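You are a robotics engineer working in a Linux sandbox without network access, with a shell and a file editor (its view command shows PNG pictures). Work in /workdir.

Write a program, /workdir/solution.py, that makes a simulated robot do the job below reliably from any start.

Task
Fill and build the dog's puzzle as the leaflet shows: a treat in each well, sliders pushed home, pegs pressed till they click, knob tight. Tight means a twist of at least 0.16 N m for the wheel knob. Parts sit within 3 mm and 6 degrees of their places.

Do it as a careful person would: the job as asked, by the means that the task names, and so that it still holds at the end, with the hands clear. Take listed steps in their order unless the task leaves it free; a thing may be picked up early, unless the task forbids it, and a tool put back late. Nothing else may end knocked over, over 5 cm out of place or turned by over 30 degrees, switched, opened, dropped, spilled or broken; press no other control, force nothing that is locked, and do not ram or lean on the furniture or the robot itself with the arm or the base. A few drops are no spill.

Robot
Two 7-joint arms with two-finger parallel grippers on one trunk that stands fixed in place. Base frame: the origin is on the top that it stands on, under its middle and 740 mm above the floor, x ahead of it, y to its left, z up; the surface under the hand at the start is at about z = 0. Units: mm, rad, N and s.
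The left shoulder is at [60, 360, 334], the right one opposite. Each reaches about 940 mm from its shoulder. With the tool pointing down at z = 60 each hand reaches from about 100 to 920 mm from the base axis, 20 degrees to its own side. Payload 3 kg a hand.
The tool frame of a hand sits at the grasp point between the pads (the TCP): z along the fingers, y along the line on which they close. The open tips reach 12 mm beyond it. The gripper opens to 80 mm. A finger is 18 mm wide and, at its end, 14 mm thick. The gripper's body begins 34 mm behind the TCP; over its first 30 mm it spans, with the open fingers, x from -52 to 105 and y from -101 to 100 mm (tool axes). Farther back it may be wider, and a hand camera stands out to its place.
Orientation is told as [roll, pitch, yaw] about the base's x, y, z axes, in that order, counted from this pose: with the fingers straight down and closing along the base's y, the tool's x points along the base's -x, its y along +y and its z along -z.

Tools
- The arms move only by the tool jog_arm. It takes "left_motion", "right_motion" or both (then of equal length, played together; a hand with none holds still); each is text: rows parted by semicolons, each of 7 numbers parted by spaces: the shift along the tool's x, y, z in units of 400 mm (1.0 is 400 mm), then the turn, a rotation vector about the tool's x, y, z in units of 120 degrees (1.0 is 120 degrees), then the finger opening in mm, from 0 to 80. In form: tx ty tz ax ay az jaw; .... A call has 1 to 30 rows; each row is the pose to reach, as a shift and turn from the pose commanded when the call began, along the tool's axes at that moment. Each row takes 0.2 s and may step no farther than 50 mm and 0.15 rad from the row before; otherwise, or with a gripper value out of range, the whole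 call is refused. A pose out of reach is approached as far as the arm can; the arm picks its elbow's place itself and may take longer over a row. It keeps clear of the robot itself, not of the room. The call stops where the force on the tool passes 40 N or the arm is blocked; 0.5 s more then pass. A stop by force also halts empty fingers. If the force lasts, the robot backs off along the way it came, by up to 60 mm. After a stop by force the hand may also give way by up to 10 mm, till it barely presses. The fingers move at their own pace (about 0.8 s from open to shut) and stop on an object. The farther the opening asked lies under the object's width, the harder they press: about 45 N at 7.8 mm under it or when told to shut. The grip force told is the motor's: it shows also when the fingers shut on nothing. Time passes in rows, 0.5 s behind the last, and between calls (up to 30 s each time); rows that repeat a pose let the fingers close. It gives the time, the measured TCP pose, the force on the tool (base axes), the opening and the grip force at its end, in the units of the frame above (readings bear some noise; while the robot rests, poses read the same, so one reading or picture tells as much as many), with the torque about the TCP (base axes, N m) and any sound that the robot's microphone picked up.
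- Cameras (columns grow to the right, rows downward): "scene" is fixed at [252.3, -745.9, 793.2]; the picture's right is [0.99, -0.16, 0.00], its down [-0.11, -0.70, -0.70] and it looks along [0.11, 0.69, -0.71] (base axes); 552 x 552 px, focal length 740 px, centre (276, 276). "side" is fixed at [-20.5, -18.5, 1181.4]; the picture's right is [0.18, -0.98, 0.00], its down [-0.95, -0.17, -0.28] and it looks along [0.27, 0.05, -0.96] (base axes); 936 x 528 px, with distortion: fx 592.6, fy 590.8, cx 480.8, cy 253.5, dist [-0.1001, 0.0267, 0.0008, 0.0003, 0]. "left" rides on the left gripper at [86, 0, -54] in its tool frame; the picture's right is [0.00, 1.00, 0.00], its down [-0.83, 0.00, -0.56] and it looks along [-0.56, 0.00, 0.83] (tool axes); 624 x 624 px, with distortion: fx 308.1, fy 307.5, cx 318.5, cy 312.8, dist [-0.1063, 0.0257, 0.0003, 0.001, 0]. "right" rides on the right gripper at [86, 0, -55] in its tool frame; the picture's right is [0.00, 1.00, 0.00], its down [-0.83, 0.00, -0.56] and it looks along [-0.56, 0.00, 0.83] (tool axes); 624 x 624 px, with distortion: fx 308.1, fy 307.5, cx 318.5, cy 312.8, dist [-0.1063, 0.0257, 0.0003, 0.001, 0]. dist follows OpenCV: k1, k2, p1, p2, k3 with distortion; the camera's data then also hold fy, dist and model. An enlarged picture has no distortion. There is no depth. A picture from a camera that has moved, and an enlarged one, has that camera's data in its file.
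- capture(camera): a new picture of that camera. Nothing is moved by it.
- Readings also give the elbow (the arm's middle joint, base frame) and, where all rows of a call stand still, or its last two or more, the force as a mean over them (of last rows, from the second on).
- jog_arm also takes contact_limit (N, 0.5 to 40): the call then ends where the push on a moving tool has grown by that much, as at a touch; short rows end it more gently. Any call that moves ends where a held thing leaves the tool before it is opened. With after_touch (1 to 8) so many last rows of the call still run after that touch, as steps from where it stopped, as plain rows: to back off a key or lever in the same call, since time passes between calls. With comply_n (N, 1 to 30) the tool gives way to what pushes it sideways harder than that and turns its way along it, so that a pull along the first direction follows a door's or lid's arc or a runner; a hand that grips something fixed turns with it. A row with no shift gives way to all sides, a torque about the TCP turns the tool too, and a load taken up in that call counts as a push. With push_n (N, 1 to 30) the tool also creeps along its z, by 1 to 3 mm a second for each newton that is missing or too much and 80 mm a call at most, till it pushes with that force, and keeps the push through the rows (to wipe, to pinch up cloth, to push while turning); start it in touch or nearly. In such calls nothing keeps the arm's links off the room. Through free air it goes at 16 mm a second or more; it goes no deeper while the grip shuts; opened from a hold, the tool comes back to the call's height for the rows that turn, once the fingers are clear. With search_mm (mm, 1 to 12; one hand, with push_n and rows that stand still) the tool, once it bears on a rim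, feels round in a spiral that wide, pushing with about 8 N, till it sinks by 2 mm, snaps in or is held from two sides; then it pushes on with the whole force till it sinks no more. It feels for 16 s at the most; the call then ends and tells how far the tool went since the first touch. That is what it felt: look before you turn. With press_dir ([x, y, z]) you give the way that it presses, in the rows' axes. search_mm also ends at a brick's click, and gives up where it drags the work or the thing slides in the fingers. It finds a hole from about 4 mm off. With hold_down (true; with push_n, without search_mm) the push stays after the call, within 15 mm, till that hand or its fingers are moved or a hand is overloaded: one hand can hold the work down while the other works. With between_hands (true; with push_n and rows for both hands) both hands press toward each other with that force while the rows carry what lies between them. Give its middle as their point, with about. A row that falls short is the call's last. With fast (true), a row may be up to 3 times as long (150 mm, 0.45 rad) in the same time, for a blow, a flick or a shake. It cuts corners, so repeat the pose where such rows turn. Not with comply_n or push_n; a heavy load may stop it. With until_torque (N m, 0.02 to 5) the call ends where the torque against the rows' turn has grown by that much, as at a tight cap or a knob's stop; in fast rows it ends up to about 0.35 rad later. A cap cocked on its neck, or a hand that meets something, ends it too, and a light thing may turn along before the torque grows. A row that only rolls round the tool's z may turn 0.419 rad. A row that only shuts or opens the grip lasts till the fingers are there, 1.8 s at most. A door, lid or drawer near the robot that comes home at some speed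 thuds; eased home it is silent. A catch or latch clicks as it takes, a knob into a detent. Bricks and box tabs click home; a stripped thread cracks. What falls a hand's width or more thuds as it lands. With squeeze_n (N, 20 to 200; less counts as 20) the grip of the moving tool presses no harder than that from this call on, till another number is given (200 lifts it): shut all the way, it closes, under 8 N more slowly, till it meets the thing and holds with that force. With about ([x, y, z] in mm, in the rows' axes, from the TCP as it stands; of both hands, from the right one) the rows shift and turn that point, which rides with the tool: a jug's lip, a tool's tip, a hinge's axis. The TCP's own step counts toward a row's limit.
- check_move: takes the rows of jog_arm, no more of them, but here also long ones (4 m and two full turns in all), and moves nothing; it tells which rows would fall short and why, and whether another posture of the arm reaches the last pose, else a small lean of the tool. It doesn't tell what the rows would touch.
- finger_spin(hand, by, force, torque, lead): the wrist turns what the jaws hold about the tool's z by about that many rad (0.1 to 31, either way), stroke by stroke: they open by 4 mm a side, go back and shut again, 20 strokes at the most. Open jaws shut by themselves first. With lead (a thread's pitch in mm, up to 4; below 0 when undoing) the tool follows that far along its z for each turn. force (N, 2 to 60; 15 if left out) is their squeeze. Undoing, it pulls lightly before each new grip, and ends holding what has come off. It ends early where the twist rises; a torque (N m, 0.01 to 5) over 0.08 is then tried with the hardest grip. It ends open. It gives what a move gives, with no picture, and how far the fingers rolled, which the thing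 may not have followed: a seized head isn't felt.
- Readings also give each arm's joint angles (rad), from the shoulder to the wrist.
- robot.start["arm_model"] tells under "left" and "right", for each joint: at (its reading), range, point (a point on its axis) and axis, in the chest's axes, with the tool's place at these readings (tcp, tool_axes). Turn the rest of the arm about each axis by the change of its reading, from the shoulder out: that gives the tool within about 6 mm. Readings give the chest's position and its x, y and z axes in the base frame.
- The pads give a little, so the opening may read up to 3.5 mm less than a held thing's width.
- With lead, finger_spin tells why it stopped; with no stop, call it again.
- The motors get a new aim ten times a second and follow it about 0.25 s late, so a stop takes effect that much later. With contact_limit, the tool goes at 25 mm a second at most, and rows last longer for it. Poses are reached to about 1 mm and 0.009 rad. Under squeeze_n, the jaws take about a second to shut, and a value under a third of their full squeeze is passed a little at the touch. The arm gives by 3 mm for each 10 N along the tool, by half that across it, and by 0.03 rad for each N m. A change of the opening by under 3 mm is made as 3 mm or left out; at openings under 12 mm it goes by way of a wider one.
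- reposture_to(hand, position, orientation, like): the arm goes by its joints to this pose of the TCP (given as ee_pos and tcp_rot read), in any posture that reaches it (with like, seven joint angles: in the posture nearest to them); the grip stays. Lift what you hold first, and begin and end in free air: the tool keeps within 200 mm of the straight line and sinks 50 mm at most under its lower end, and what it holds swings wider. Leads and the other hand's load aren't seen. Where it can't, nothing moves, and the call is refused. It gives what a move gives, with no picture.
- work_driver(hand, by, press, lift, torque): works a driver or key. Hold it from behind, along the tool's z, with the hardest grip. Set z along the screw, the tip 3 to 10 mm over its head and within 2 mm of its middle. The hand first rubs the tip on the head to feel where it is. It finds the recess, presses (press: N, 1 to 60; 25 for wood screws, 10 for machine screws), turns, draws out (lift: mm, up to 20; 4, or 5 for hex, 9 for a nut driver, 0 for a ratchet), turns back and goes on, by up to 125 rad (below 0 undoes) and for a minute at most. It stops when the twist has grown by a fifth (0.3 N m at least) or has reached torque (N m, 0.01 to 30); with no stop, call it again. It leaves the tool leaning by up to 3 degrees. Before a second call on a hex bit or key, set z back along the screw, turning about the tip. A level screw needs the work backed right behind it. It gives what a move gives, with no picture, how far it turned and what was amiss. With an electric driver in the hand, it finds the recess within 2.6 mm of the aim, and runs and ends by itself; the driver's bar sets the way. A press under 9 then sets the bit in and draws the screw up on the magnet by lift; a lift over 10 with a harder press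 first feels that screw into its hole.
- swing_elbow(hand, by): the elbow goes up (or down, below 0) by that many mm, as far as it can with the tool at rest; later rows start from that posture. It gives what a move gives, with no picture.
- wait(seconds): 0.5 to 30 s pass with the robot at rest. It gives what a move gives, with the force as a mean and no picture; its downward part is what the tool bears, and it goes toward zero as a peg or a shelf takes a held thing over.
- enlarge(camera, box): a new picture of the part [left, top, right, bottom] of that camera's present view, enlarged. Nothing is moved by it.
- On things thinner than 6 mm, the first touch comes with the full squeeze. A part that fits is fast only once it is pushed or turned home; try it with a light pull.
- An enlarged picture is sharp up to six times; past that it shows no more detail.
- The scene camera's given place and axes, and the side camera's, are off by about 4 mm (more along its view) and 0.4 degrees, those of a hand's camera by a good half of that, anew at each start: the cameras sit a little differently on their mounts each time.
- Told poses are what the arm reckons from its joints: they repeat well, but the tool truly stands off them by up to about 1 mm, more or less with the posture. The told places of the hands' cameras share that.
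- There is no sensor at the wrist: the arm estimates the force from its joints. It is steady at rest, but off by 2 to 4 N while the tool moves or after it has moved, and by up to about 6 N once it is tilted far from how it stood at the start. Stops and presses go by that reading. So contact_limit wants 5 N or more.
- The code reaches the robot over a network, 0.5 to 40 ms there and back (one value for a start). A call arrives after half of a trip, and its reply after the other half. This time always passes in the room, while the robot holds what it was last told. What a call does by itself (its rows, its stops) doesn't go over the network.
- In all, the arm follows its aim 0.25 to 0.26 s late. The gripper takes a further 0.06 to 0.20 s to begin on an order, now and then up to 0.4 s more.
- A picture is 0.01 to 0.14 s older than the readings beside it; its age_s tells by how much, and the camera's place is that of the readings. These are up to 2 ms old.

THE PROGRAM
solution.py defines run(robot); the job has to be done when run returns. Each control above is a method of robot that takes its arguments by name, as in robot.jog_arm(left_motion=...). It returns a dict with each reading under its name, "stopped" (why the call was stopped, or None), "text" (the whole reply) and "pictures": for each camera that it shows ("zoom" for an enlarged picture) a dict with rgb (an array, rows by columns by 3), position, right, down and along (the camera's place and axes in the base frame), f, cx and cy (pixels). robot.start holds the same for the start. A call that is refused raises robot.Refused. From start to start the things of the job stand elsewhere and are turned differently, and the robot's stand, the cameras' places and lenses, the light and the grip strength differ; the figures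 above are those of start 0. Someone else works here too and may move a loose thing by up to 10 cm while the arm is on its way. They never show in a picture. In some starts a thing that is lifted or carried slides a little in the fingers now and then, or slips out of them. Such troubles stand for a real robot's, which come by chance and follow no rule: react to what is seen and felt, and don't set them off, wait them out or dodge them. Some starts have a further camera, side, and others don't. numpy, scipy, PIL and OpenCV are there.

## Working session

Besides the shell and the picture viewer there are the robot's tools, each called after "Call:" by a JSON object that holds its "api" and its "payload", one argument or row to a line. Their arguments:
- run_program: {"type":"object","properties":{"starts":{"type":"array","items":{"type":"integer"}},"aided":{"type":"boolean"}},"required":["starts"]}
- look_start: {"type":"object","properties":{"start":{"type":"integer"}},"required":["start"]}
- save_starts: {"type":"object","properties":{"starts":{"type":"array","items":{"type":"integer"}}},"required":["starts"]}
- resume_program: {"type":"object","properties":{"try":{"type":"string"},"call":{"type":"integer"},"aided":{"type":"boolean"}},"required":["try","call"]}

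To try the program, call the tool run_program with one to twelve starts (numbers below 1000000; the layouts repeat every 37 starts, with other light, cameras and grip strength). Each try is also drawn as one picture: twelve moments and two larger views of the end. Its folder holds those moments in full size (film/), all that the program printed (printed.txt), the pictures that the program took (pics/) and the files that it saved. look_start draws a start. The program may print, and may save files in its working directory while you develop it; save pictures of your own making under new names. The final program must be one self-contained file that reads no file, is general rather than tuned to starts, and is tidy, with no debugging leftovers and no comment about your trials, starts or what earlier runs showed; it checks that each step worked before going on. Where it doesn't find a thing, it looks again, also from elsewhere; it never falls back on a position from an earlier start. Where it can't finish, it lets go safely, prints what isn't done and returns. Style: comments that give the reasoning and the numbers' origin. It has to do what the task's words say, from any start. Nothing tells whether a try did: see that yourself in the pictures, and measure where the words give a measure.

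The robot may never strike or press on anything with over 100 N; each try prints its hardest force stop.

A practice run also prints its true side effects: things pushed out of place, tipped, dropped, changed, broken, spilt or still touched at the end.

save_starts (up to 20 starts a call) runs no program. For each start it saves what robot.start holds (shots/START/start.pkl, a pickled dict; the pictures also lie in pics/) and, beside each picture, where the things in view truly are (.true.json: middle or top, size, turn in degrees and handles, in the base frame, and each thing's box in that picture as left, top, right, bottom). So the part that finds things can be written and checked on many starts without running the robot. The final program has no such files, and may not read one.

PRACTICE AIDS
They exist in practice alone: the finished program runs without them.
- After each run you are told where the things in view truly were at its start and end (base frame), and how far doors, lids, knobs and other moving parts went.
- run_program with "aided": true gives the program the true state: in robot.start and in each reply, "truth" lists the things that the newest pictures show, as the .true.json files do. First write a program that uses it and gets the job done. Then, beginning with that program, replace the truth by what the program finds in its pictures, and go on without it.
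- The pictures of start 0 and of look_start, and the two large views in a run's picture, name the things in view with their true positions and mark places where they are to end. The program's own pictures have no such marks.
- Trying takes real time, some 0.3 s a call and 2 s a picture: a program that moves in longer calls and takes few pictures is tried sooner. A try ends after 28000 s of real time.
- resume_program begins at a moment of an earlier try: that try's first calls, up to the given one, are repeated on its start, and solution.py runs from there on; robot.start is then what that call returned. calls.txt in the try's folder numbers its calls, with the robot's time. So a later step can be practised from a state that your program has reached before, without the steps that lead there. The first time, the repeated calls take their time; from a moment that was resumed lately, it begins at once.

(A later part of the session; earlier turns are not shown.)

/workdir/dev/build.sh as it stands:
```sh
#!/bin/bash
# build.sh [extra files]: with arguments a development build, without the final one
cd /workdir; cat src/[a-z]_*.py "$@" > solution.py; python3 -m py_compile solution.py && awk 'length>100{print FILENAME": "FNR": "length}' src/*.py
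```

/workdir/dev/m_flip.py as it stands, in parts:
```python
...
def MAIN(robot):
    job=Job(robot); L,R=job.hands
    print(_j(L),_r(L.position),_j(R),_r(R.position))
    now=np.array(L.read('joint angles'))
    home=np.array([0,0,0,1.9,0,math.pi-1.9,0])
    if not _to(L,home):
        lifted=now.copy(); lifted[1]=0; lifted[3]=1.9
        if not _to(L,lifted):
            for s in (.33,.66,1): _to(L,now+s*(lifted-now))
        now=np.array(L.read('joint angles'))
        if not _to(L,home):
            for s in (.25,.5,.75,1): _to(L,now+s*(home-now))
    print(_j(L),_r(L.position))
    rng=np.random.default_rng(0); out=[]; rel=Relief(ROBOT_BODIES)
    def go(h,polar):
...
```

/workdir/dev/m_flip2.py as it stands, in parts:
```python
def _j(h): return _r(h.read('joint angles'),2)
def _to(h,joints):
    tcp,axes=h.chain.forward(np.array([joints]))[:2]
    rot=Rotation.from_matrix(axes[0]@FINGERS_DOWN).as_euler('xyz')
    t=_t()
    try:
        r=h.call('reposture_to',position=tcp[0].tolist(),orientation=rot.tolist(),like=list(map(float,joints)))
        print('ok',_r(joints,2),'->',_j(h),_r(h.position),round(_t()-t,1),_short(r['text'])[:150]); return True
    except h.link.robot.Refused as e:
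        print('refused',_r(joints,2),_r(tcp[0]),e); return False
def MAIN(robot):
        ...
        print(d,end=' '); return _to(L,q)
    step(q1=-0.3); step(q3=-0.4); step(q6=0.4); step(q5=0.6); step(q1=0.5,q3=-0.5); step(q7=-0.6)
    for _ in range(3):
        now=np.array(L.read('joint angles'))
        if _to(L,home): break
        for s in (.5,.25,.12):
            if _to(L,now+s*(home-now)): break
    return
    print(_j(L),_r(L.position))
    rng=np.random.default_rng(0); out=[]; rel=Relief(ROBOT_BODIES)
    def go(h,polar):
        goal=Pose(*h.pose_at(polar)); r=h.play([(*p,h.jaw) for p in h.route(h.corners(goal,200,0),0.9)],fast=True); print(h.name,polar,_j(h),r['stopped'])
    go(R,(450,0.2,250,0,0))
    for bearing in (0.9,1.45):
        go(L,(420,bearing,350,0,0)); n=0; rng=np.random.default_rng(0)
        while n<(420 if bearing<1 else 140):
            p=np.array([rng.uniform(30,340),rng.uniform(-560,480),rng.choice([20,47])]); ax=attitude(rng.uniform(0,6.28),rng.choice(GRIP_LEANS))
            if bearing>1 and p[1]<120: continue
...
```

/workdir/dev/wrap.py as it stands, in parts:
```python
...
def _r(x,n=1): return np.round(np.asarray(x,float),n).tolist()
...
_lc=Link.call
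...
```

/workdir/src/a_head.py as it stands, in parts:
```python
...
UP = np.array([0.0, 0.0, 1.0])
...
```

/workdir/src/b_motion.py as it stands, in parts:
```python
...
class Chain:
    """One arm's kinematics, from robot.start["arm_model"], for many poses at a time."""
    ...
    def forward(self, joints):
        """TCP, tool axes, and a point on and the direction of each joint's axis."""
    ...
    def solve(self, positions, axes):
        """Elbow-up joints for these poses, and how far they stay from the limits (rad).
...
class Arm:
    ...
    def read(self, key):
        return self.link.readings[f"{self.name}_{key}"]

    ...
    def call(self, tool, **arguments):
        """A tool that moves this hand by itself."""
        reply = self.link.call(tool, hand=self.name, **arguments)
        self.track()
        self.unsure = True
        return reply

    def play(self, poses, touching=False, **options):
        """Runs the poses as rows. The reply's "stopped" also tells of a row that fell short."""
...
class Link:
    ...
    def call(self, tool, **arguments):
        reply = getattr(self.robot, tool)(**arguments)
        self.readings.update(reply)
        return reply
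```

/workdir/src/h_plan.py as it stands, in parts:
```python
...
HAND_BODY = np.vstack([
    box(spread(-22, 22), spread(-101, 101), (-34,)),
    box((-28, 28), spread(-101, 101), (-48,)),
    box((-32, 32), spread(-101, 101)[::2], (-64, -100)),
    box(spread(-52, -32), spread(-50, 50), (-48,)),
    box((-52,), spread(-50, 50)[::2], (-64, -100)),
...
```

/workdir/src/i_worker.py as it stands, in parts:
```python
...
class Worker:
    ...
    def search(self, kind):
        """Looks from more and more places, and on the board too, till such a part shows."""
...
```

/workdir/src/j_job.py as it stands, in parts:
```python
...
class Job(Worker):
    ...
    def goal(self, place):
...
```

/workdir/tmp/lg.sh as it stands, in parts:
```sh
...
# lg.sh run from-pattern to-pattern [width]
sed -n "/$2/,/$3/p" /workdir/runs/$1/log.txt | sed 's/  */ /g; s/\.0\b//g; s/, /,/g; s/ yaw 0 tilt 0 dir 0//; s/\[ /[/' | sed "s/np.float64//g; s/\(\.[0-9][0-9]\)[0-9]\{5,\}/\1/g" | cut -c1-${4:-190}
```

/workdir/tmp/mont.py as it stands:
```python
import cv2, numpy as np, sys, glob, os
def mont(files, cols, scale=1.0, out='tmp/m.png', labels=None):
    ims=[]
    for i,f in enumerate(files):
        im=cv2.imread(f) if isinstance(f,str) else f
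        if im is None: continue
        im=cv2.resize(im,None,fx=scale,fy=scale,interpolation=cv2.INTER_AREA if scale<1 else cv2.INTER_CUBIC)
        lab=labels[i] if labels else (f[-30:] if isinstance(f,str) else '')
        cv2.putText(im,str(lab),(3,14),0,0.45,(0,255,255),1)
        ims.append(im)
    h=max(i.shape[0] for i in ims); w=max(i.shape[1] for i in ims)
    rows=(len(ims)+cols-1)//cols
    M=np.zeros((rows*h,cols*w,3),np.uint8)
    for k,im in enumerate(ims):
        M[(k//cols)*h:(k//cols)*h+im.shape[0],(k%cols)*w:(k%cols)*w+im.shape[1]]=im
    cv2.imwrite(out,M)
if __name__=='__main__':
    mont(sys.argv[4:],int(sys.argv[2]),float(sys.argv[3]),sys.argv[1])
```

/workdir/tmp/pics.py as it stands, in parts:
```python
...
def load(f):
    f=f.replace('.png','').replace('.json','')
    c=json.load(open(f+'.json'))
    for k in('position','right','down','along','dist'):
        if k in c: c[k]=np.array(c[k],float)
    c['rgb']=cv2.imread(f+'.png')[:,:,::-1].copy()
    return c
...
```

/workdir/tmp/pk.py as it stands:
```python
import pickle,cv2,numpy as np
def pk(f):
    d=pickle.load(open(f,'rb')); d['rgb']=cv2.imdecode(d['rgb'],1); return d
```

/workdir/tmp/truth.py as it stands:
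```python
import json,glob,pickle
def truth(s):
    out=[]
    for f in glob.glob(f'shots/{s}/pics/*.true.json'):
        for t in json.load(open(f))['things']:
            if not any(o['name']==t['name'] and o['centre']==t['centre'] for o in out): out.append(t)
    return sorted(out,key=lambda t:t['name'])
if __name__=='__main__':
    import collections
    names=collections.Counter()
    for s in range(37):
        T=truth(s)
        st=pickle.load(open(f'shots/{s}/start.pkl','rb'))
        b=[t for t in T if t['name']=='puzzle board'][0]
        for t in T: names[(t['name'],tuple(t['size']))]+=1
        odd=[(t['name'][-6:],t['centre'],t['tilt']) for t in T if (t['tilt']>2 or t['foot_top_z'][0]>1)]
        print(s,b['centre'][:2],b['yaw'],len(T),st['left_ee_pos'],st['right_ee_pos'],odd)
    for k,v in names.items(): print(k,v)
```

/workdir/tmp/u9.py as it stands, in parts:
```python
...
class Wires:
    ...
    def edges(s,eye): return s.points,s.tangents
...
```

Call:
{"api": "resume_program", "payload": {
  "try": "019_start0",
  "call": 364
}}

```text
start 0: the program ran to its end; ended at 327 s after 13 calls; force stops 0; side effects: puzzle treat1 is still touched; picture: runs/021_start0/film.png
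truly, at the start (base frame, mm): puzzle board middle [388.0, 20.0, 37.0], turned -90.0 degrees; round dog treat middle [565.0, 263.0, 8.0], turned 44.0 degrees; round dog treat middle [369.0, 200.0, 11.0], turned -3.0 degrees; round dog treat middle [570.0, 72.0, 8.0], turned 163.0 degrees; round dog treat middle [138.0, 262.0, 8.0], turned -97.0 degrees; round dog treat middle [184.0, 343.0, 8.0], turned -36.0 degrees; round dog treat middle [479.0, 378.0, 8.0], turned -174.0 degrees; round dog treat middle [214.0, 102.0, 8.0], turned 12.0 degrees; round dog treat middle [234.0, 54.0, 8.0], turned 79.0 degrees; window wheel middle [479.0, 261.0, 11.0], turned -86.0 degrees; wheel collar middle [575.0, 531.0, 5.0], turned -65.0 degrees; puzzle slider middle [537.0, -69.0, 14.0], turned -169.0 degrees; puzzle slider middle [378.0, -194.0, 14.0], turned 78.0 degrees; red cone middle [555.0, -332.0, 21.0], turned 95.0 degrees; yellow cone middle [538.0, -207.0, 21.0], turned 9.0 degrees; blue cone middle [296.0, -319.0, 21.0], turned 71.0 degrees
truly, at the end (base frame, mm): puzzle board middle [388.0, 20.0, 37.0], turned -90.0 degrees; round dog treat middle [460.0, 21.0, 16.0], turned 29.0 degrees; round dog treat middle [620.0, 361.0, 386.0], turned -72.0 degrees; round dog treat middle [451.0, -98.0, 16.0], turned -125.0 degrees; round dog treat middle [450.0, 139.0, 16.0], turned 42.0 degrees; window wheel middle [479.0, 261.0, 11.0], turned -86.0 degrees; wheel collar middle [575.0, 531.0, 5.0], turned -65.0 degrees; puzzle slider middle [537.0, -69.0, 14.0], turned -169.0 degrees; puzzle slider middle [378.0, -194.0, 14.0], turned 78.0 degrees; red cone middle [555.0, -332.0, 21.0], turned 95.0 degrees; yellow cone middle [538.0, -207.0, 21.0], turned 9.0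 degrees; blue cone middle [296.0, -319.0, 21.0], turned 71.0 degrees; wheel knob middle [597.0, 396.0, 10.0], turned 6.0 degrees; stop peg middle [201.0, -85.0, 9.0], turned 42.0 degrees; stop peg middle [350.0, -259.0, 9.0], turned -47.0 degrees; leaflet middle [706.0, 101.0, 133.0], turned -88.0 degrees
4, 0.6, -1.1] q3 1.86
ok [-0.87, -0.0, 1.36, 1.91, -2.17, -0.18, 1.41] -> [-1.37, -0.0, 1.86, 1.9, -2.18, -0.18, 1.42] [567.6, -22.1, 473.4] 1.5 
{'q7': -0.6} [ 321.0]       call reposture_to left {'position': [567.1298413678974, -22.633765050668387, 473.38278413813066], 'orientation': [1.1235169837699037, -0.2459742857772229, -2.1008219977281577]}  at [567.3, -22.8, 473.8] F [-0.3, -0.2, -1.2] q3 1.88
ok [-1.37, -0.0, 1.86, 1.9, -2.18, -0.18, 0.82] -> [-1.4, -0.01, 1.88, 1.9, -2.18, -0.18, 0.83] [567.3, -22.8, 473.8] 1.6 
refused [0.0, 0.0, 0.0, 1.9, 0.0, 1.24, 0.0] [620.5, 360.0, 396.8] it found no way there; nothing moved
refused [-0.7, -0.0, 0.94, 1.9, -1.09, 0.53, 0.41] [725.3, 221.8, 520.5] it found no way there; nothing moved
ok [-1.05, -0.01, 1.41, 1.9, -1.63, 0.17, 0.62] -> [-1.1, -0.02, 1.46, 1.9, -1.61, 0.16, 0.61] [675.8, 71.1, 530.1] 2.3 
refused [0.0, 0.0, 0.0, 1.9, 0.0, 1.24, 0.0] [620.5, 360.0, 396.8] it found no way there; nothing moved
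ok [-0.55, -0.01, 0.73, 1.9, -0.81, 0.7, 0.31] -> [-0.63, -0.01, 0.81, 1.9, -0.8, 0.7, 0.31] [717.5, 289.9, 495.9] 2.3 
ok [0.0, 0.0, 0.0, 1.9, 0.0, 1.24, 0.0] -> [-0.69, 0.0, 0.69, 1.9, -0.0, 1.24, -0.0] [620.7, 360.3, 396.3] 1.8 
 t 327.4
```

```bash
cd /workdir; grep -v "^\[ " runs/021_start0/log.txt | cut -c1-260
```

```text
[-1.51, -0.36, 2.71, 2.24, -2.85, -0.57, 1.51] [166.0, -1.1, 118.5] [-0.46, -0.44, -0.41, 2.45, -0.18, 1.11, 0.15] [318.9, -688.4, 346.4]
ok [-1.51, 0.0, 2.71, 1.9, -2.85, -0.57, 1.51] -> [-1.24, 0.0, 2.45, 1.9, -2.86, -0.57, 1.52] [202.0, -158.3, 395.4] 1.3 
{'q1': -0.3} [ 313.2]       call reposture_to left {'position': [349.14368829257745, -93.3488965910359, 395.1179083837169], 'orientation': [0.670975595657308, -0.23180525924073714, -2.4289522175529568]}  at [350.1, -92.4, 395.0] F [-0.2, -0.9, 0.5] q3 2.21
ok [-1.54, 0.0, 2.45, 1.9, -2.86, -0.57, 1.52] -> [-1.31, 0.0, 2.22, 1.9, -2.84, -0.57, 1.5] [350.1, -92.4, 395.0] 1.0 
{'q3': -0.4} [ 315.0]       call reposture_to left {'position': [502.59876288826985, 55.6426993322512, 394.30274258965994], 'orientation': [0.6706321025826156, -0.23749115216187122, -2.033126775529289]}  at [502.6, 56.2, 394.4] F [-0.3, -0.5, -0.1] q3 1.92
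ok [-1.31, 0.0, 1.82, 1.9, -2.84, -0.57, 1.5] -> [-1.43, -0.0, 1.92, 1.9, -2.83, -0.58, 1.48] [502.6, 56.2, 394.4] 1.8 
{'q6': 0.4} [ 316.3]       call reposture_to left {'position': [581.0444821404025, 35.40453165995899, 430.888667625773], 'orientation': [1.058133687978215, -0.21353777412152497, -2.0071786035213]}  at [580.8, 35.1, 430.9] F [-1.6, 0.0, -1.0] q3 1.87
ok [-1.43, -0.0, 1.92, 1.9, -2.83, -0.18, 1.48] -> [-1.39, -0.0, 1.87, 1.91, -2.78, -0.18, 1.42] [580.8, 35.1, 430.9] 1.3 
{'q5': 0.6} [ 317.9]       call reposture_to left {'position': [567.6978952528821, -22.135717188306558, 472.92121538095716], 'orientation': [0.9478959623929724, -0.769832743354668, -1.7504086883093488]}  at [567.3, -22.3, 472.8] F [-0.9, 0.4, -0.9] q3 1.86
ok [-1.39, -0.0, 1.87, 1.91, -2.18, -0.18, 1.42] -> [-1.37, -0.0, 1.86, 1.91, -2.17, -0.18, 1.41] [567.3, -22.3, 472.8] 1.6 
{'q1': 0.5, 'q3': -0.5} [ 319.4]       call reposture_to left {'position': [567.0373833453275, -22.789551231488517, 474.0351124852358], 'orientation': [0.9503757758240257, -0.7682943949620912, -1.7550615890352992]}  at [567.6, -22.1, 473.4] F [-0.4, 0.6, -1.1]
ok [-0.87, -0.0, 1.36, 1.91, -2.17, -0.18, 1.41] -> [-1.37, -0.0, 1.86, 1.9, -2.18, -0.18, 1.42] [567.6, -22.1, 473.4] 1.5 
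{'q7': -0.6} [ 321.0]       call reposture_to left {'position': [567.1298413678974, -22.633765050668387, 473.38278413813066], 'orientation': [1.1235169837699037, -0.2459742857772229, -2.1008219977281577]}  at [567.3, -22.8, 473.8] F [-0.3, -0.2, -1.2] q3 1.88
ok [-1.37, -0.0, 1.86, 1.9, -2.18, -0.18, 0.82] -> [-1.4, -0.01, 1.88, 1.9, -2.18, -0.18, 0.83] [567.3, -22.8, 473.8] 1.6 
refused [0.0, 0.0, 0.0, 1.9, 0.0, 1.24, 0.0] [620.5, 360.0, 396.8] it found no way there; nothing moved
refused [-0.7, -0.0, 0.94, 1.9, -1.09, 0.53, 0.41] [725.3, 221.8, 520.5] it found no way there; nothing moved
ok [-1.05, -0.01, 1.41, 1.9, -1.63, 0.17, 0.62] -> [-1.1, -0.02, 1.46, 1.9, -1.61, 0.16, 0.61] [675.8, 71.1, 530.1] 2.3 
refused [0.0, 0.0, 0.0, 1.9, 0.0, 1.24, 0.0] [620.5, 360.0, 396.8] it found no way there; nothing moved
ok [-0.55, -0.01, 0.73, 1.9, -0.81, 0.7, 0.31] -> [-0.63, -0.01, 0.81, 1.9, -0.8, 0.7, 0.31] [717.5, 289.9, 495.9] 2.3 
ok [0.0, 0.0, 0.0, 1.9, 0.0, 1.24, 0.0] -> [-0.69, 0.0, 0.69, 1.9, -0.0, 1.24, -0.0] [620.7, 360.3, 396.3] 1.8 
```

```bash
cd /workdir; for s in 0 2 9 17; do echo == $s; grep -n -B3 "left the tool\|slipped" runs/019_start$s/log.txt | sed 's/  */ /g; s/\.0\b//g; s/, /,/g' | cut -c1-220; done | head -60; grep -h "^[a-zA-Z]" runs/019_start*/log.txt | sort | uniq -c | sort -rn | head -30
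```

```text
== 0
28-[ 48.7] plan treat [477.8,378,7.5] yaw 0 tilt 0 dir 0 -> (np.float64(2.17),'left',None) 0.2s
29-[ 51.7] lower left err [0.2,0.7,0] F [-1.9,0.5,1.6]
30-[ 54.3] grip treat gap 20.3 load [0.1,-0,9.6] 
31:[ 55.6] call jog_arm left {'fast': True} stopped in row 3 (left hand): the held thing left the tool; the commanded pose is now the measured one at [498.1,148.7,99.3] F [0,-0.4,-0.3] q3 0.36
32:treat 1: the treat slipped out of the fingers
--
151-[ 194.2] board [84] [386.5,20.6] -89.43 score 0.54 moved [-2.1,-0.9] [([388,20,37],-90,0)]
152-[ 194.2] load v85 [-5.2,0.1,13.8] change [0.2,0.1,0.3] [-0,-3.9,0] score 0.7 base [324.7,20.7,94.2] yaw 75 tilt 4 dir -16 [([326,21,93],41,1)]
153-treat 7: the treat can't be put in its place as it is held
154:[ 198.9] call jog_arm right {'fast': True} stopped in row 9 (right hand): the held thing left the tool; the commanded pose is now the measured one at [175.9,-24.7,88.3] F [-0.8,-2,-1.8] q3 -0.18
155:the right hand was stopped on its way: stopped in row 9 (right hand): the held thing left the tool; the commanded pose is now the measured one
156-[ 198.9] ==== treat 7 attempt 1 call 191
157-treat 7: the treat can't be put in its place as it is held
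158:the treat slipped out of the fingers
== 2
== 9
== 17
      7 treat 8: it found no way there; nothing moved
      5 knob: the knob can't be put in its place as it is held
      3 treat 7: the treat can't be put in its place as it is held
      3 collar: the collar can't be put in its place as it is held
      2 treat 8: the treat is no longer where it was seen
      2 there is no place to set the knob down
      2 the knob can't be put in its place as it is held
      2 knob: the knob sits 1.8 mm off the wrist's axis
      2 The puzzle is filled and built.
      1 wheel: the wheel stays 42 mm above its seat
      1 treat 8: the treat stays 58 mm above its seat
      1 treat 8: the treat can't be put in its place as it is held
      1 treat 5: the treat can't be put in its place as it is held
      1 treat 5: no hand can take the treat where it lies
      1 treat 1: the treat slipped out of the fingers
      1 the treat slipped out of the fingers
      1 the right hand was stopped on its way: stopped in row 9 (right hand): the held thing left the tool; the commanded pose is now the measured one
      1 the collar can't be put in its place as it is held
      1 knob: the knob sits 1.7 mm off the wrist's axis
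      1 first peg: the peg stays 44 mm above its seat
      1 first peg: it found no way there; nothing moved
      1 Not done: treat 8, wheel, collar, knob, first slider, second slider, first peg, second peg, red cone, yellow cone, blue cone
      1 Not done: knob, first slider, second slider, first peg, second peg, red cone, yellow cone, blue cone
      1 Giving up: treat 8 failed 8 times
      1 Giving up: knob failed 8 times
```

```bash
cd /workdir; python3 - <<'E'
s=open('dev/m_flip.py').read()
a=s.index("    if not _to(L,home):\n        lifted"); b=s.index("    print(_j(L),_r(L.position))\n    rng")
s=s[:a]+'''    for group in ([1,3],[0,2],[4,5,6]):
        start=np.array(L.read('joint angles')); goal=start.copy(); goal[group]=home[group]
        for q in np.linspace(start,goal,math.ceil(abs(goal-start).max()/0.4)+1)[1:]: _to(L,q)
    print('rest rows'); L.go(hold=20); print(_j(L))
    p=L.aim.copy(); ax=L.aim_axes.copy()
    for _ in range(2):
        L.play([(p+UP*20*math.sin(k),ax,L.jaw) for k in range(1,26)]); print('bob',_j(L))
    for like in ([0,0,0,1.9,0,1.24,0],[1,0,-1,1.9,0,1.24,0]):
        _to(L,like)
'''+s[b:]
s=s.replace("        r=h.call('reposture_to'","        h.link.call=lambda *a,**k:_lc(h.link,*a,**k)\n        r=h.call('reposture_to'")
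open('dev/m_flip2.py','w').write(s)
E
dev/build.sh dev/wrap.py dev/m_flip2.py
```

```text
(no output)
```

Call:
{"api": "resume_program", "payload": {
  "try": "019_start0",
  "call": 364
}}

```text
start 0: the program ran to its end; ended at 399 s after 584 calls; force stops 0; side effects: none; picture: runs/022_start0/film.png
truly, at the start (base frame, mm): puzzle board middle [388.0, 20.0, 37.0], turned -90.0 degrees; round dog treat middle [565.0, 263.0, 8.0], turned 44.0 degrees; round dog treat middle [369.0, 200.0, 11.0], turned -3.0 degrees; round dog treat middle [570.0, 72.0, 8.0], turned 163.0 degrees; round dog treat middle [138.0, 262.0, 8.0], turned -97.0 degrees; round dog treat middle [184.0, 343.0, 8.0], turned -36.0 degrees; round dog treat middle [479.0, 378.0, 8.0], turned -174.0 degrees; round dog treat middle [214.0, 102.0, 8.0], turned 12.0 degrees; round dog treat middle [234.0, 54.0, 8.0], turned 79.0 degrees; window wheel middle [479.0, 261.0, 11.0], turned -86.0 degrees; wheel collar middle [575.0, 531.0, 5.0], turned -65.0 degrees; puzzle slider middle [537.0, -69.0, 14.0], turned -169.0 degrees; puzzle slider middle [378.0, -194.0, 14.0], turned 78.0 degrees; red cone middle [555.0, -332.0, 21.0], turned 95.0 degrees; yellow cone middle [538.0, -207.0, 21.0], turned 9.0 degrees; blue cone middle [296.0, -319.0, 21.0], turned 71.0 degrees
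truly, at the end (base frame, mm): puzzle board middle [388.0, 20.0, 37.0], turned -90.0 degrees; round dog treat middle [460.0, 21.0, 16.0], turned 29.0 degrees; round dog treat middle [617.0, 368.0, 8.0], turned -78.0 degrees; round dog treat middle [411.0, 49.0, 16.0], turned 135.0 degrees; round dog treat middle [451.0, -98.0, 16.0], turned -125.0 degrees; round dog treat middle [325.0, 76.0, 16.0], turned 69.0 degrees; round dog treat middle [323.0, 21.0, 16.0], turned 77.0 degrees; round dog treat middle [450.0, 139.0, 16.0], turned 42.0 degrees; round dog treat middle [414.0, -5.0, 16.0], turned -12.0 degrees; window wheel middle [479.0, 261.0, 11.0], turned -86.0 degrees; wheel collar middle [575.0, 531.0, 5.0], turned -65.0 degrees; puzzle slider middle [537.0, -69.0, 14.0], turned -169.0 degrees; puzzle slider middle [378.0, -194.0, 14.0], turned 78.0 degrees; red cone middle [555.0, -332.0, 21.0], turned 95.0 degrees; yellow cone middle [538.0, -207.0, 21.0], turned 9.0 degrees; blue cone middle [296.0, -319.0, 21.0], turned 71.0 degrees
3.0, 303.9, 521.7] 1.2 
ok [-1.57, -0.01, 1.55, 1.9, -1.41, 0.33, 0.74] -> [-1.59, -0.09, 1.54, 1.91, -1.33, 0.28, 0.71] [746.0, 352.3, 532.8] 1.3 
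ok [-1.57, -0.01, 1.55, 1.9, -1.06, 0.56, 0.55] -> [-1.6, -0.06, 1.56, 1.91, -1.0, 0.53, 0.52] [736.9, 398.4, 515.0] 1.2 
ok [-1.57, -0.01, 1.55, 1.9, -0.71, 0.79, 0.37] -> [-1.6, -0.03, 1.57, 1.9, -0.68, 0.78, 0.35] [707.5, 424.1, 475.1] 1.2 
ok [-1.57, -0.01, 1.55, 1.9, -0.35, 1.01, 0.18] -> [-1.6, -0.04, 1.58, 1.9, -0.32, 1.01, 0.16] [666.4, 412.7, 429.3] 1.2 
ok [-1.57, -0.01, 1.55, 1.9, 0.0, 1.24, 0.0] -> [-1.53, -0.02, 1.51, 1.9, 0.01, 1.24, -0.01] [620.0, 366.6, 396.0] 1.2 
rest rows
bob [-1.35, 0.0, 1.34, 1.91, -0.01, 1.23, 0.01]
bob [-1.44, -0.0, 1.43, 1.91, -0.01, 1.23, 0.01]
ok [0.0, 0.0, 0.0, 1.9, 0.0, 1.24, 0.0] -> [-1.26, 0.0, 1.27, 1.9, -0.01, 1.24, 0.01] [620.8, 360.0, 397.0] 3.0 
ok [1.0, 0.0, -1.0, 1.9, 0.0, 1.24, 0.0] -> [-1.26, 0.0, 1.27, 1.9, -0.01, 1.24, 0.01] [620.8, 360.1, 397.0] 4.3 
right (450, 0.2, 250, 0, 0) [0.13, -0.18, 0.07, 2.5, 0.01, 0.82, -0.01] None
left (420, 0.9, 350, 0, 0) [-1.56, -0.48, 0.6, 2.43, 0.3, 1.13, -0.25] None
left (420, 1.45, 350, 0, 0) [-1.87, -0.43, 0.38, 2.43, 0.17, 1.12, -0.15] None
 t 390.8
```

```bash
cd /workdir; grep -v "^\[ " runs/022_start0/log.txt | cut -c1-200
```

```text
[-1.51, -0.36, 2.71, 2.24, -2.85, -0.57, 1.51] [166.0, -1.1, 118.5] [-0.46, -0.44, -0.41, 2.45, -0.18, 1.11, 0.15] [318.9, -688.4, 346.4]
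ok [-1.51, 0.0, 2.71, 1.9, -2.85, -0.57, 1.51] -> [-1.24, 0.0, 2.45, 1.9, -2.86, -0.57, 1.52] [202.0, -158.3, 395.4] 1.3 
ok [-1.07, 0.0, 2.1, 1.9, -2.86, -0.57, 1.52] -> [-1.28, 0.0, 2.32, 1.9, -2.87, -0.57, 1.52] [289.7, -126.3, 394.6] 1.5 
ok [-0.89, 0.0, 1.75, 1.9, -2.86, -0.57, 1.52] -> [-1.32, 0.0, 2.18, 1.9, -2.86, -0.57, 1.52] [369.8, -79.2, 395.3] 2.0 
ok [-0.71, 0.0, 1.4, 1.9, -2.86, -0.57, 1.52] -> [-1.37, -0.0, 2.06, 1.9, -2.86, -0.57, 1.51] [440.5, -20.3, 395.0] 2.1 
ok [-0.53, 0.0, 1.05, 1.9, -2.86, -0.57, 1.52] -> [-1.42, -0.0, 1.93, 1.9, -2.85, -0.57, 1.5] [500.0, 51.0, 395.0] 2.3 
ok [-0.36, 0.0, 0.7, 1.9, -2.86, -0.57, 1.52] -> [-1.47, -0.01, 1.8, 1.9, -2.84, -0.58, 1.49] [546.8, 131.1, 395.0] 2.7 
ok [-0.18, 0.0, 0.35, 1.9, -2.86, -0.57, 1.52] -> [-1.5, -0.0, 1.66, 1.9, -2.83, -0.58, 1.49] [578.4, 217.8, 395.2] 3.1 
ok [0.0, 0.0, 0.0, 1.9, -2.86, -0.57, 1.52] -> [-1.57, -0.01, 1.55, 1.9, -2.82, -0.57, 1.48] [595.3, 308.7, 394.6] 3.4 
ok [-1.57, -0.01, 1.55, 1.9, -2.47, -0.35, 1.29] -> [-1.52, -0.03, 1.48, 1.92, -2.39, -0.35, 1.22] [651.3, 272.2, 435.5] 1.4 
ok [-1.57, -0.01, 1.55, 1.9, -2.12, -0.12, 1.11] -> [-1.52, -0.0, 1.51, 1.9, -2.12, -0.11, 1.1] [699.8, 272.5, 484.4] 1.1 
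ok [-1.57, -0.01, 1.55, 1.9, -1.76, 0.11, 0.92] -> [-1.54, -0.01, 1.53, 1.9, -1.76, 0.11, 0.92] [733.0, 303.9, 521.7] 1.2 
ok [-1.57, -0.01, 1.55, 1.9, -1.41, 0.33, 0.74] -> [-1.59, -0.09, 1.54, 1.91, -1.33, 0.28, 0.71] [746.0, 352.3, 532.8] 1.3 
ok [-1.57, -0.01, 1.55, 1.9, -1.06, 0.56, 0.55] -> [-1.6, -0.06, 1.56, 1.91, -1.0, 0.53, 0.52] [736.9, 398.4, 515.0] 1.2 
ok [-1.57, -0.01, 1.55, 1.9, -0.71, 0.79, 0.37] -> [-1.6, -0.03, 1.57, 1.9, -0.68, 0.78, 0.35] [707.5, 424.1, 475.1] 1.2 
ok [-1.57, -0.01, 1.55, 1.9, -0.35, 1.01, 0.18] -> [-1.6, -0.04, 1.58, 1.9, -0.32, 1.01, 0.16] [666.4, 412.7, 429.3] 1.2 
ok [-1.57, -0.01, 1.55, 1.9, 0.0, 1.24, 0.0] -> [-1.53, -0.02, 1.51, 1.9, 0.01, 1.24, -0.01] [620.0, 366.6, 396.0] 1.2 
rest rows
[-1.53, -0.02, 1.51, 1.9, 0.0, 1.24, -0.0]
bob [-1.35, 0.0, 1.34, 1.91, -0.01, 1.23, 0.01]
bob [-1.44, -0.0, 1.43, 1.91, -0.01, 1.23, 0.01]
ok [0.0, 0.0, 0.0, 1.9, 0.0, 1.24, 0.0] -> [-1.26, 0.0, 1.27, 1.9, -0.01, 1.24, 0.01] [620.8, 360.0, 397.0] 3.0 
ok [1.0, 0.0, -1.0, 1.9, 0.0, 1.24, 0.0] -> [-1.26, 0.0, 1.27, 1.9, -0.01, 1.24, 0.01] [620.8, 360.1, 397.0] 4.3 
[-1.26, 0.0, 1.27, 1.9, -0.01, 1.24, 0.01] [620.8, 360.1, 397.0]
right (450, 0.2, 250, 0, 0) [0.13, -0.18, 0.07, 2.5, 0.01, 0.82, -0.01] None
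left (420, 0.9, 350, 0, 0) [-1.56, -0.48, 0.6, 2.43, 0.3, 1.13, -0.25] None
left (420, 1.45, 350, 0, 0) [-1.87, -0.43, 0.38, 2.43, 0.17, 1.12, -0.15] None
```

```bash
cd /workdir/tmp; cat > k2.py <<'E'
from vz import *
import re,collections
st=pickle.load(open('/workdir/shots/0/start.pkl','rb'))
C=Chain(st['arm_model']['right'],np.array(st['chest position']))
D=pickle.load(open('/workdir/runs/022_start0/checks.pkl','rb'))
cnt=collections.Counter(); rows=[]
for b,p,ax,n,t in D:
    why=set(re.findall(r'row \d+[^;]*?: ([a-z][^;()]*)',t)) if 'fall short' in t else set()
    cnt[b,tuple(sorted(why))]+=1
for k,v in cnt.most_common(): print(v,k)
for b,p,ax,n,t in [d for d in D if 'fall short' in d[4]][:4]: print(p.round(),n,t[:700])
E
python3 k2.py
```

```text
337 (0.9, ())
99 (1.45, ())
44 (0.9, ("the arm would meet the robot's body",))
18 (0.9, ('the arm would meet the other arm',))
16 (1.45, ("the arm would meet the robot's body",))
14 (0.9, ('joint 7 at its end ',))
12 (1.45, ('joint 7 at its end ',))
7 (1.45, ('the arm would meet the other arm',))
6 (0.9, ('joint 2, 7 at its end ',))
5 (1.45, ('joint 2, 7 at its end ',))
1 (0.9, ('joint 6, 7 at its end ',))
1 (1.45, ('joint 6, 7 at its end ',))
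[282. 389.  47.] 21 right hand would fall short: row 13, 14, 15, 16, 17, 18, 19, 20, 21 (row 13: joint 7 at its end (1 is at the shoulder); short by 4.0 mm and 0.593 rad; another posture of the arm reaches the last pose)
[ 137. -112.   47.] 15 right hand would fall short: row 13, 14, 15 (row 13: the arm would meet the robot's body; short by 10.0 mm and 0.855 rad; another posture of the arm reaches the last pose)
[301. -69.  47.] 19 right hand would fall short: row 12, 13, 14, 17 (row 12: the arm would meet the robot's body; short by 2.0 mm and 0.454 rad; another posture of the arm reaches the last pose)
[338. 252.  20.] 15 right hand would fall short: row 14 (row 14: the arm would meet the other arm; short by 28.0 mm and 0.157 rad; another posture of the arm reaches the last pose)
```

```bash
cd /workdir/tmp; cat >> k2.py <<'E'
print()
R=[]
for b,p,ax,n,t in D:
    q,m=C.solve([p,p+60*UP],[ax,ax]); tcp,tool,pts,_=C.forward(q[:1]); pts=pts[0]
    arm=np.vstack([np.linspace(pts[3],pts[5],8),np.linspace(pts[5],pts[6],3),np.linspace(pts[6],p-100*ax[:,2],3)])
    mast=np.hypot(arm[:,0],arm[:,1]).min(); oth=np.hypot(arm[:,0]-60,arm[:,1]-360)[arm[:,2]<450].min(); own=np.hypot(arm[5:,0]-60,arm[5:,1]+360).min()
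    H=p+HAND_BODY[HAND_BODY[:,2]>-120]@ax.T; hm=np.hypot(H[:,0],H[:,1]).min(); ho=np.hypot(H[:,0]-60,H[:,1]-360).min(); hw=np.hypot(H[:,0]-60,H[:,1]+360).min()
    why='ok' if 'fall short' not in t else 'body' if 'body' in t else 'other' if 'other arm' in t else 'j7'
    first=int(re.search(r'row (\d+)',t)[1])-n if why!='ok' else 0
    R.append((why,b,first,mast,oth,own,hm,ho,hw,*q[0,4:],*p[:2]))
for w in('body','other','j7'):
    print(w,'b first mast oth own | hm ho hw | q5 q6 q7 | x y')
    for r in [r for r in R if r[0]==w][:34]: print('  ',r[1],r[2],*np.round(r[3:9]).astype(int),'|',*np.round(r[9:12],2),'|',*np.round(r[12:]).astype(int))
A=np.array([r[3:] for r in R if r[0]=='ok']); np.set_printoptions(suppress=True,linewidth=150); print(np.percentile(A,[0,2,5,10,25,50,75,90,98,100],axis=0).round(2))
pickle.dump(R,open('k2.pkl','wb'))
E
python3 k2.py | tail -n +18
```

```text
body b first mast oth own | hm ho hw | q5 q6 q7 | x y
   0.9 -2 202 470 221 97 367 189 | 0.62 0.61 -2.95 | 137 -112
   0.9 -7 253 449 320 193 362 311 | -0.45 0.76 -3.44 | 301 -69
   0.9 -6 239 400 339 206 302 413 | -0.0 0.24 -3.44 | 308 47
   0.9 -2 251 398 311 190 295 330 | -1.31 0.14 -1.28 | 275 19
   0.9 -7 88 266 364 48 177 382 | 0.08 0.89 -3.07 | 84 50
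   0.9 -7 221 413 315 141 324 299 | -0.46 0.69 -3.36 | 252 -56
   0.9 -3 179 292 373 216 189 431 | -0.0 0.32 -2.43 | 236 127
   0.9 -4 202 360 316 156 258 395 | -0.0 0.19 -3.05 | 243 50
   0.9 -7 236 406 368 188 315 375 | -0.21 0.83 -3.29 | 287 -15
   0.9 -5 249 374 333 195 267 426 | -0.47 -0.11 -2.86 | 296 86
   0.9 -2 236 422 311 207 316 340 | 0.3 0.54 -2.79 | 260 -7
   0.9 -6 162 190 485 277 87 567 | -2.38 0.32 -0.55 | 247 301
   0.9 -4 185 260 459 242 151 479 | 0.33 1.03 -2.74 | 213 160
   0.9 -3 176 311 359 178 209 391 | 0.3 0.61 -2.69 | 201 83
   0.9 -5 304 541 288 245 444 286 | -0.26 0.74 -3.29 | 311 -151
   0.9 -1 171 201 530 230 93 527 | 0.35 1.44 0.37 | 177 205
   0.9 -5 271 499 273 185 408 261 | -0.22 0.64 -3.21 | 253 -136
   0.9 -4 312 572 205 223 467 236 | -0.0 0.39 -3.14 | 268 -182
   0.9 -1 182 205 545 246 87 526 | 0.48 1.57 0.45 | 172 214
   0.9 -5 156 227 430 197 115 469 | -2.21 0.38 -0.55 | 216 212
   0.9 -1 213 330 425 273 223 461 | 0.3 0.68 -2.61 | 283 133
   0.9 -5 246 410 364 228 304 422 | -0.0 0.67 -3.14 | 311 26
   0.9 -5 172 372 260 80 264 330 | -0.0 0.16 -3.35 | 184 9
   0.9 -6 145 276 363 119 192 421 | 0.01 0.66 -3.13 | 171 85
   0.9 -1 307 568 222 246 463 242 | 0.29 0.4 -2.97 | 279 -161
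   0.9 -6 131 212 374 122 106 455 | -0.9 0.03 -2.16 | 104 176
   0.9 -4 204 349 362 188 244 406 | 0.11 0.59 -3.0 | 245 54
   0.9 -5 136 213 421 186 109 478 | 0.13 0.77 -2.88 | 163 160
   0.9 -7 207 251 427 253 134 557 | -0.48 -0.49 -2.96 | 269 277
   0.9 -8 248 501 221 163 414 186 | -0.7 0.6 -3.35 | 232 -161
   0.9 -1 108 191 416 137 89 444 | 0.43 0.6 0.75 | 116 179
   0.9 -5 193 306 379 217 201 476 | -0.0 0.4 -3.05 | 263 130
   0.9 -5 277 489 313 211 389 319 | -0.14 0.8 -3.23 | 295 -99
   0.9 -6 194 302 428 208 197 456 | 0.1 1.02 -3.03 | 235 95
other b first mast oth own | hm ho hw | q5 q6 q7 | x y
   0.9 -1 155 204 532 294 191 572 | -0.83 1.09 -0.82 | 338 252
   0.9 -2 146 177 603 344 95 660 | 0.1 1.43 0.36 | 225 371
   0.9 -1 162 210 584 394 147 699 | -0.18 0.75 0.63 | 313 420
   0.9 -2 133 147 594 377 118 686 | -0.0 1.07 -2.06 | 221 413
   0.9 -1 156 194 572 362 110 666 | 0.32 0.83 -1.35 | 243 400
   0.9 -4 10 211 450 47 130 409 | -0.39 1.36 -0.26 | 63 93
   0.9 -1 164 193 545 321 93 623 | 1.0 0.88 1.11 | 195 376
   0.9 -1 158 201 563 346 104 655 | -0.0 0.86 -0.72 | 269 360
   0.9 -2 140 162 542 331 96 623 | -0.0 0.78 -2.16 | 221 346
   0.9 -1 149 182 493 265 121 562 | -0.43 0.65 -1.41 | 252 284
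   0.9 -1 163 211 567 335 132 633 | -0.22 1.08 -0.72 | 299 317
   0.9 -2 177 218 521 290 117 551 | 0.41 1.12 -2.52 | 215 254
   0.9 -1 159 209 518 296 120 584 | -0.74 0.76 2.0 | 306 291
   0.9 -1 150 183 575 365 89 685 | 0.29 0.78 -1.06 | 239 417
   0.9 -1 150 210 508 229 206 484 | -0.57 1.42 -0.46 | 300 141
   0.9 -1 164 216 535 329 112 630 | 1.21 0.6 1.24 | 244 383
   0.9 -1 158 210 520 278 132 579 | -0.22 0.96 -0.63 | 270 266
   0.9 -1 146 184 542 211 94 510 | 0.03 1.64 0.03 | 182 160
   1.45 -1 146 177 603 344 95 660 | 0.1 1.43 0.36 | 225 371
   1.45 -2 133 147 594 377 118 686 | -0.0 1.07 -2.06 | 221 413
   1.45 -2 140 162 542 331 96 623 | -0.0 0.78 -2.16 | 221 346
   1.45 -1 149 182 493 265 121 562 | -0.43 0.65 -1.41 | 252 284
   1.45 -1 159 209 518 296 120 584 | -0.74 0.76 2.0 | 306 291
   1.45 -1 150 183 575 365 89 685 | 0.29 0.78 -1.06 | 239 417
   1.45 -1 146 184 542 211 94 510 | 0.03 1.64 0.03 | 182 160
j7 b first mast oth own | hm ho hw | q5 q6 q7 | x y
   0.9 -8 195 217 506 350 115 666 | -0.56 -0.39 -2.79 | 282 389
   0.9 -7 194 291 441 226 201 500 | -0.15 0.8 -3.46 | 285 148
   0.9 -8 161 215 492 311 107 624 | 0.19 0.37 -3.59 | 265 320
   0.9 -8 183 236 478 343 135 647 | -0.14 -0.45 -3.06 | 305 358
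   0.9 -1 176 251 457 285 166 508 | -1.63 0.7 -0.72 | 334 227
   0.9 -5 183 253 537 378 152 667 | -0.0 0.8 -3.09 | 313 314
   0.9 -6 186 259 600 414 165 700 | 0.03 1.4 -3.05 | 322 334
   0.9 -7 185 285 421 197 201 477 | -0.16 0.76 -3.45 | 263 132
   0.9 -2 207 273 434 261 171 478 | -1.42 0.35 -1.05 | 306 191
   0.9 -4 143 169 592 403 131 693 | -0.0 1.04 -2.33 | 245 405
   0.9 -5 177 241 507 344 137 626 | -0.0 0.7 -2.97 | 290 285
   0.9 -3 193 351 338 163 250 344 | -2.09 0.53 -0.41 | 265 71
   0.9 -8 150 183 599 347 89 663 | -0.04 1.61 -3.22 | 243 305
   0.9 -6 200 234 538 396 140 666 | -1.44 0.2 -1.48 | 335 374
   0.9 -7 169 250 463 209 149 503 | -0.01 1.11 -3.16 | 225 140
   0.9 -5 241 392 389 251 288 450 | 0.04 0.71 -3.08 | 316 58
   0.9 -8 209 265 487 350 163 647 | -0.37 -0.46 -2.94 | 329 353
   0.9 -6 173 233 566 389 142 695 | -0.0 0.91 -3.37 | 304 355
   0.9 -7 167 213 508 363 110 671 | -0.09 0.05 -3.05 | 286 373
   0.9 -1 233 451 239 175 347 264 | -0.0 0.02 -2.37 | 237 -55
   0.9 -8 183 253 572 363 164 657 | -0.09 1.17 -3.42 | 323 298
   1.45 -8 195 217 506 350 115 666 | -0.56 -0.39 -2.79 | 282 389
   1.45 -7 194 291 441 226 201 500 | -0.15 0.8 -3.46 | 285 148
   1.45 -8 161 215 492 311 107 624 | 0.19 0.37 -3.59 | 265 320
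   1.45 -8 183 236 478 343 135 647 | -0.14 -0.45 -3.06 | 305 358
   1.45 -1 176 251 457 285 166 508 | -1.63 0.7 -0.72 | 334 227
   1.45 -5 183 253 537 378 152 667 | -0.0 0.8 -3.09 | 313 314
   1.45 -6 186 259 600 414 165 700 | 0.03 1.4 -3.05 | 322 334
   1.45 -7 185 285 421 197 201 477 | -0.16 0.76 -3.45 | 263 132
   1.45 -2 207 273 434 261 171 478 | -1.42 0.35 -1.05 | 306 191
   1.45 -4 143 169 592 403 131 693 | -0.0 1.04 -2.33 | 245 405
   1.45 -5 177 241 507 344 137 626 | -0.0 0.7 -2.97 | 290 285
   1.45 -8 150 183 599 347 89 663 | -0.04 1.61 -3.22 | 243 305
   1.45 -6 200 234 538 396 140 666 | -1.44 0.2 -1.48 | 335 374
[[  62.9   191.46  201.4    35.62   91.93  103.6    -2.48   -0.34   -3.28   47.79 -559.69]
 [  95.41  205.06  213.29   71.77  106.26  133.58   -1.51    0.08   -2.93   98.13 -542.55]
 [ 122.61  210.91  225.66   90.88  115.75  151.72   -1.12    0.19   -2.61  118.9  -499.89]
 [ 142.73  223.67  236.87  109.83  129.69  173.08   -0.72    0.28   -1.97  144.84 -426.59]
 [ 174.97  262.54  277.14  178.58  167.94  240.02   -0.05    0.44   -0.54  206.44 -105.67]
 [ 207.71  346.84  377.59  227.15  249.1   381.58    0.29    0.73    0.03  263.45   88.64]
 [ 276.1   505.28  456.62  322.98  419.45  492.59    0.76    0.98    0.5   302.35  190.19]
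 [ 444.77  799.65  523.97  443.78  735.99  570.8     1.37    1.23    0.99  323.7   279.74]
 [ 532.66  926.54  585.82  544.67  857.53  669.86    2.06    1.52    1.4   336.67  384.71]
 [ 568.53  960.54  597.76  605.98  911.56  698.7     2.46    1.95    1.77  339.97  420.05]]
```

```bash
cd /workdir/tmp; cat > k3.py <<'E'
import pickle,numpy as np
R=[r for r in pickle.load(open('k2.pkl','rb')) if r[1]<1]
bad=np.array([r[0]!='ok' for r in R]); A=np.array([r[3:] for r in R]); mast,oth,own,hm,ho,hw,q5,q6,q7,x,y=A.T
bear=np.arctan2(y+360,x-60)
def tab(name,v,edges,m=True):
    m=np.ones(len(v),bool)&m
    print(name,*[f"[{a},{b}) {bad[m&(v>=a)&(v<b)].sum()}/{(m&(v>=a)&(v<b)).sum()}" for a,b in zip(edges,edges[1:])])
for lo,hi in((-2,0.3),(0.3,0.8),(0.8,2)): tab(f'q7 bearing {lo}..{hi}',q7,[-3.7,-3.2,-2.8,-2.4,-2,-1,0,1,2.1],(bear>lo)&(bear<hi))
g=q7>-2.2
tab('oth',oth,[0,180,200,220,240,260,300,1000],g); tab('ho',ho,[0,100,120,140,160,200,1000],g)
g&=oth>220
tab('mast',mast,[0,60,90,120,150,200,1000],g); tab('hm',hm,[0,60,90,120,1000],g); tab('q5',q5,[-3,-2,-1.5,-1,0,1,1.5,2,3],g); tab('q6',q6,[-1,0,0.2,0.4,3],g); tab('own',own,[0,220,250,1000],g)
E
python3 k3.py
```

```text
q7 bearing -2..0.3 [-3.7,-3.2) 0/2 [-3.2,-2.8) 0/9 [-2.8,-2.4) 0/2 [-2.4,-2) 0/0 [-2,-1) 0/0 [-1,0) 0/25 [0,1) 0/30 [1,2.1) 0/0
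q7 bearing 0.3..0.8 [-3.7,-3.2) 1/1 [-3.2,-2.8) 3/5 [-2.8,-2.4) 0/1 [-2.4,-2) 0/0 [-2,-1) 0/2 [-1,0) 0/12 [0,1) 0/9 [1,2.1) 0/0
q7 bearing 0.8..2 [-3.7,-3.2) 17/17 [-3.2,-2.8) 23/25 [-2.8,-2.4) 8/17 [-2.4,-2) 5/16 [-2,-1) 7/34 [-1,0) 10/64 [0,1) 6/123 [1,2.1) 3/26
oth [0,180) 3/3 [180,200) 7/10 [200,220) 12/24 [220,240) 3/20 [240,260) 1/18 [260,300) 1/29 [300,1000) 2/228
ho [0,100) 9/12 [100,120) 7/18 [120,140) 6/17 [140,160) 1/18 [160,200) 3/34 [200,1000) 3/233
mast [0,60) 0/0 [60,90) 0/1 [90,120) 0/9 [120,150) 0/18 [150,200) 3/67 [200,1000) 4/200
hm [0,60) 0/2 [60,90) 0/14 [90,120) 0/20 [120,1000) 7/259
q5 [-3,-2) 2/4 [-2,-1.5) 2/7 [-1.5,-1) 3/18 [-1,0) 0/97 [0,1) 0/121 [1,1.5) 0/27 [1.5,2) 0/14 [2,3) 0/7
q6 [-1,0) 0/5 [0,0.2) 1/16 [0.2,0.4) 4/43 [0.4,3) 2/231
own [0,220) 0/11 [220,250) 0/42 [250,1000) 7/242
```

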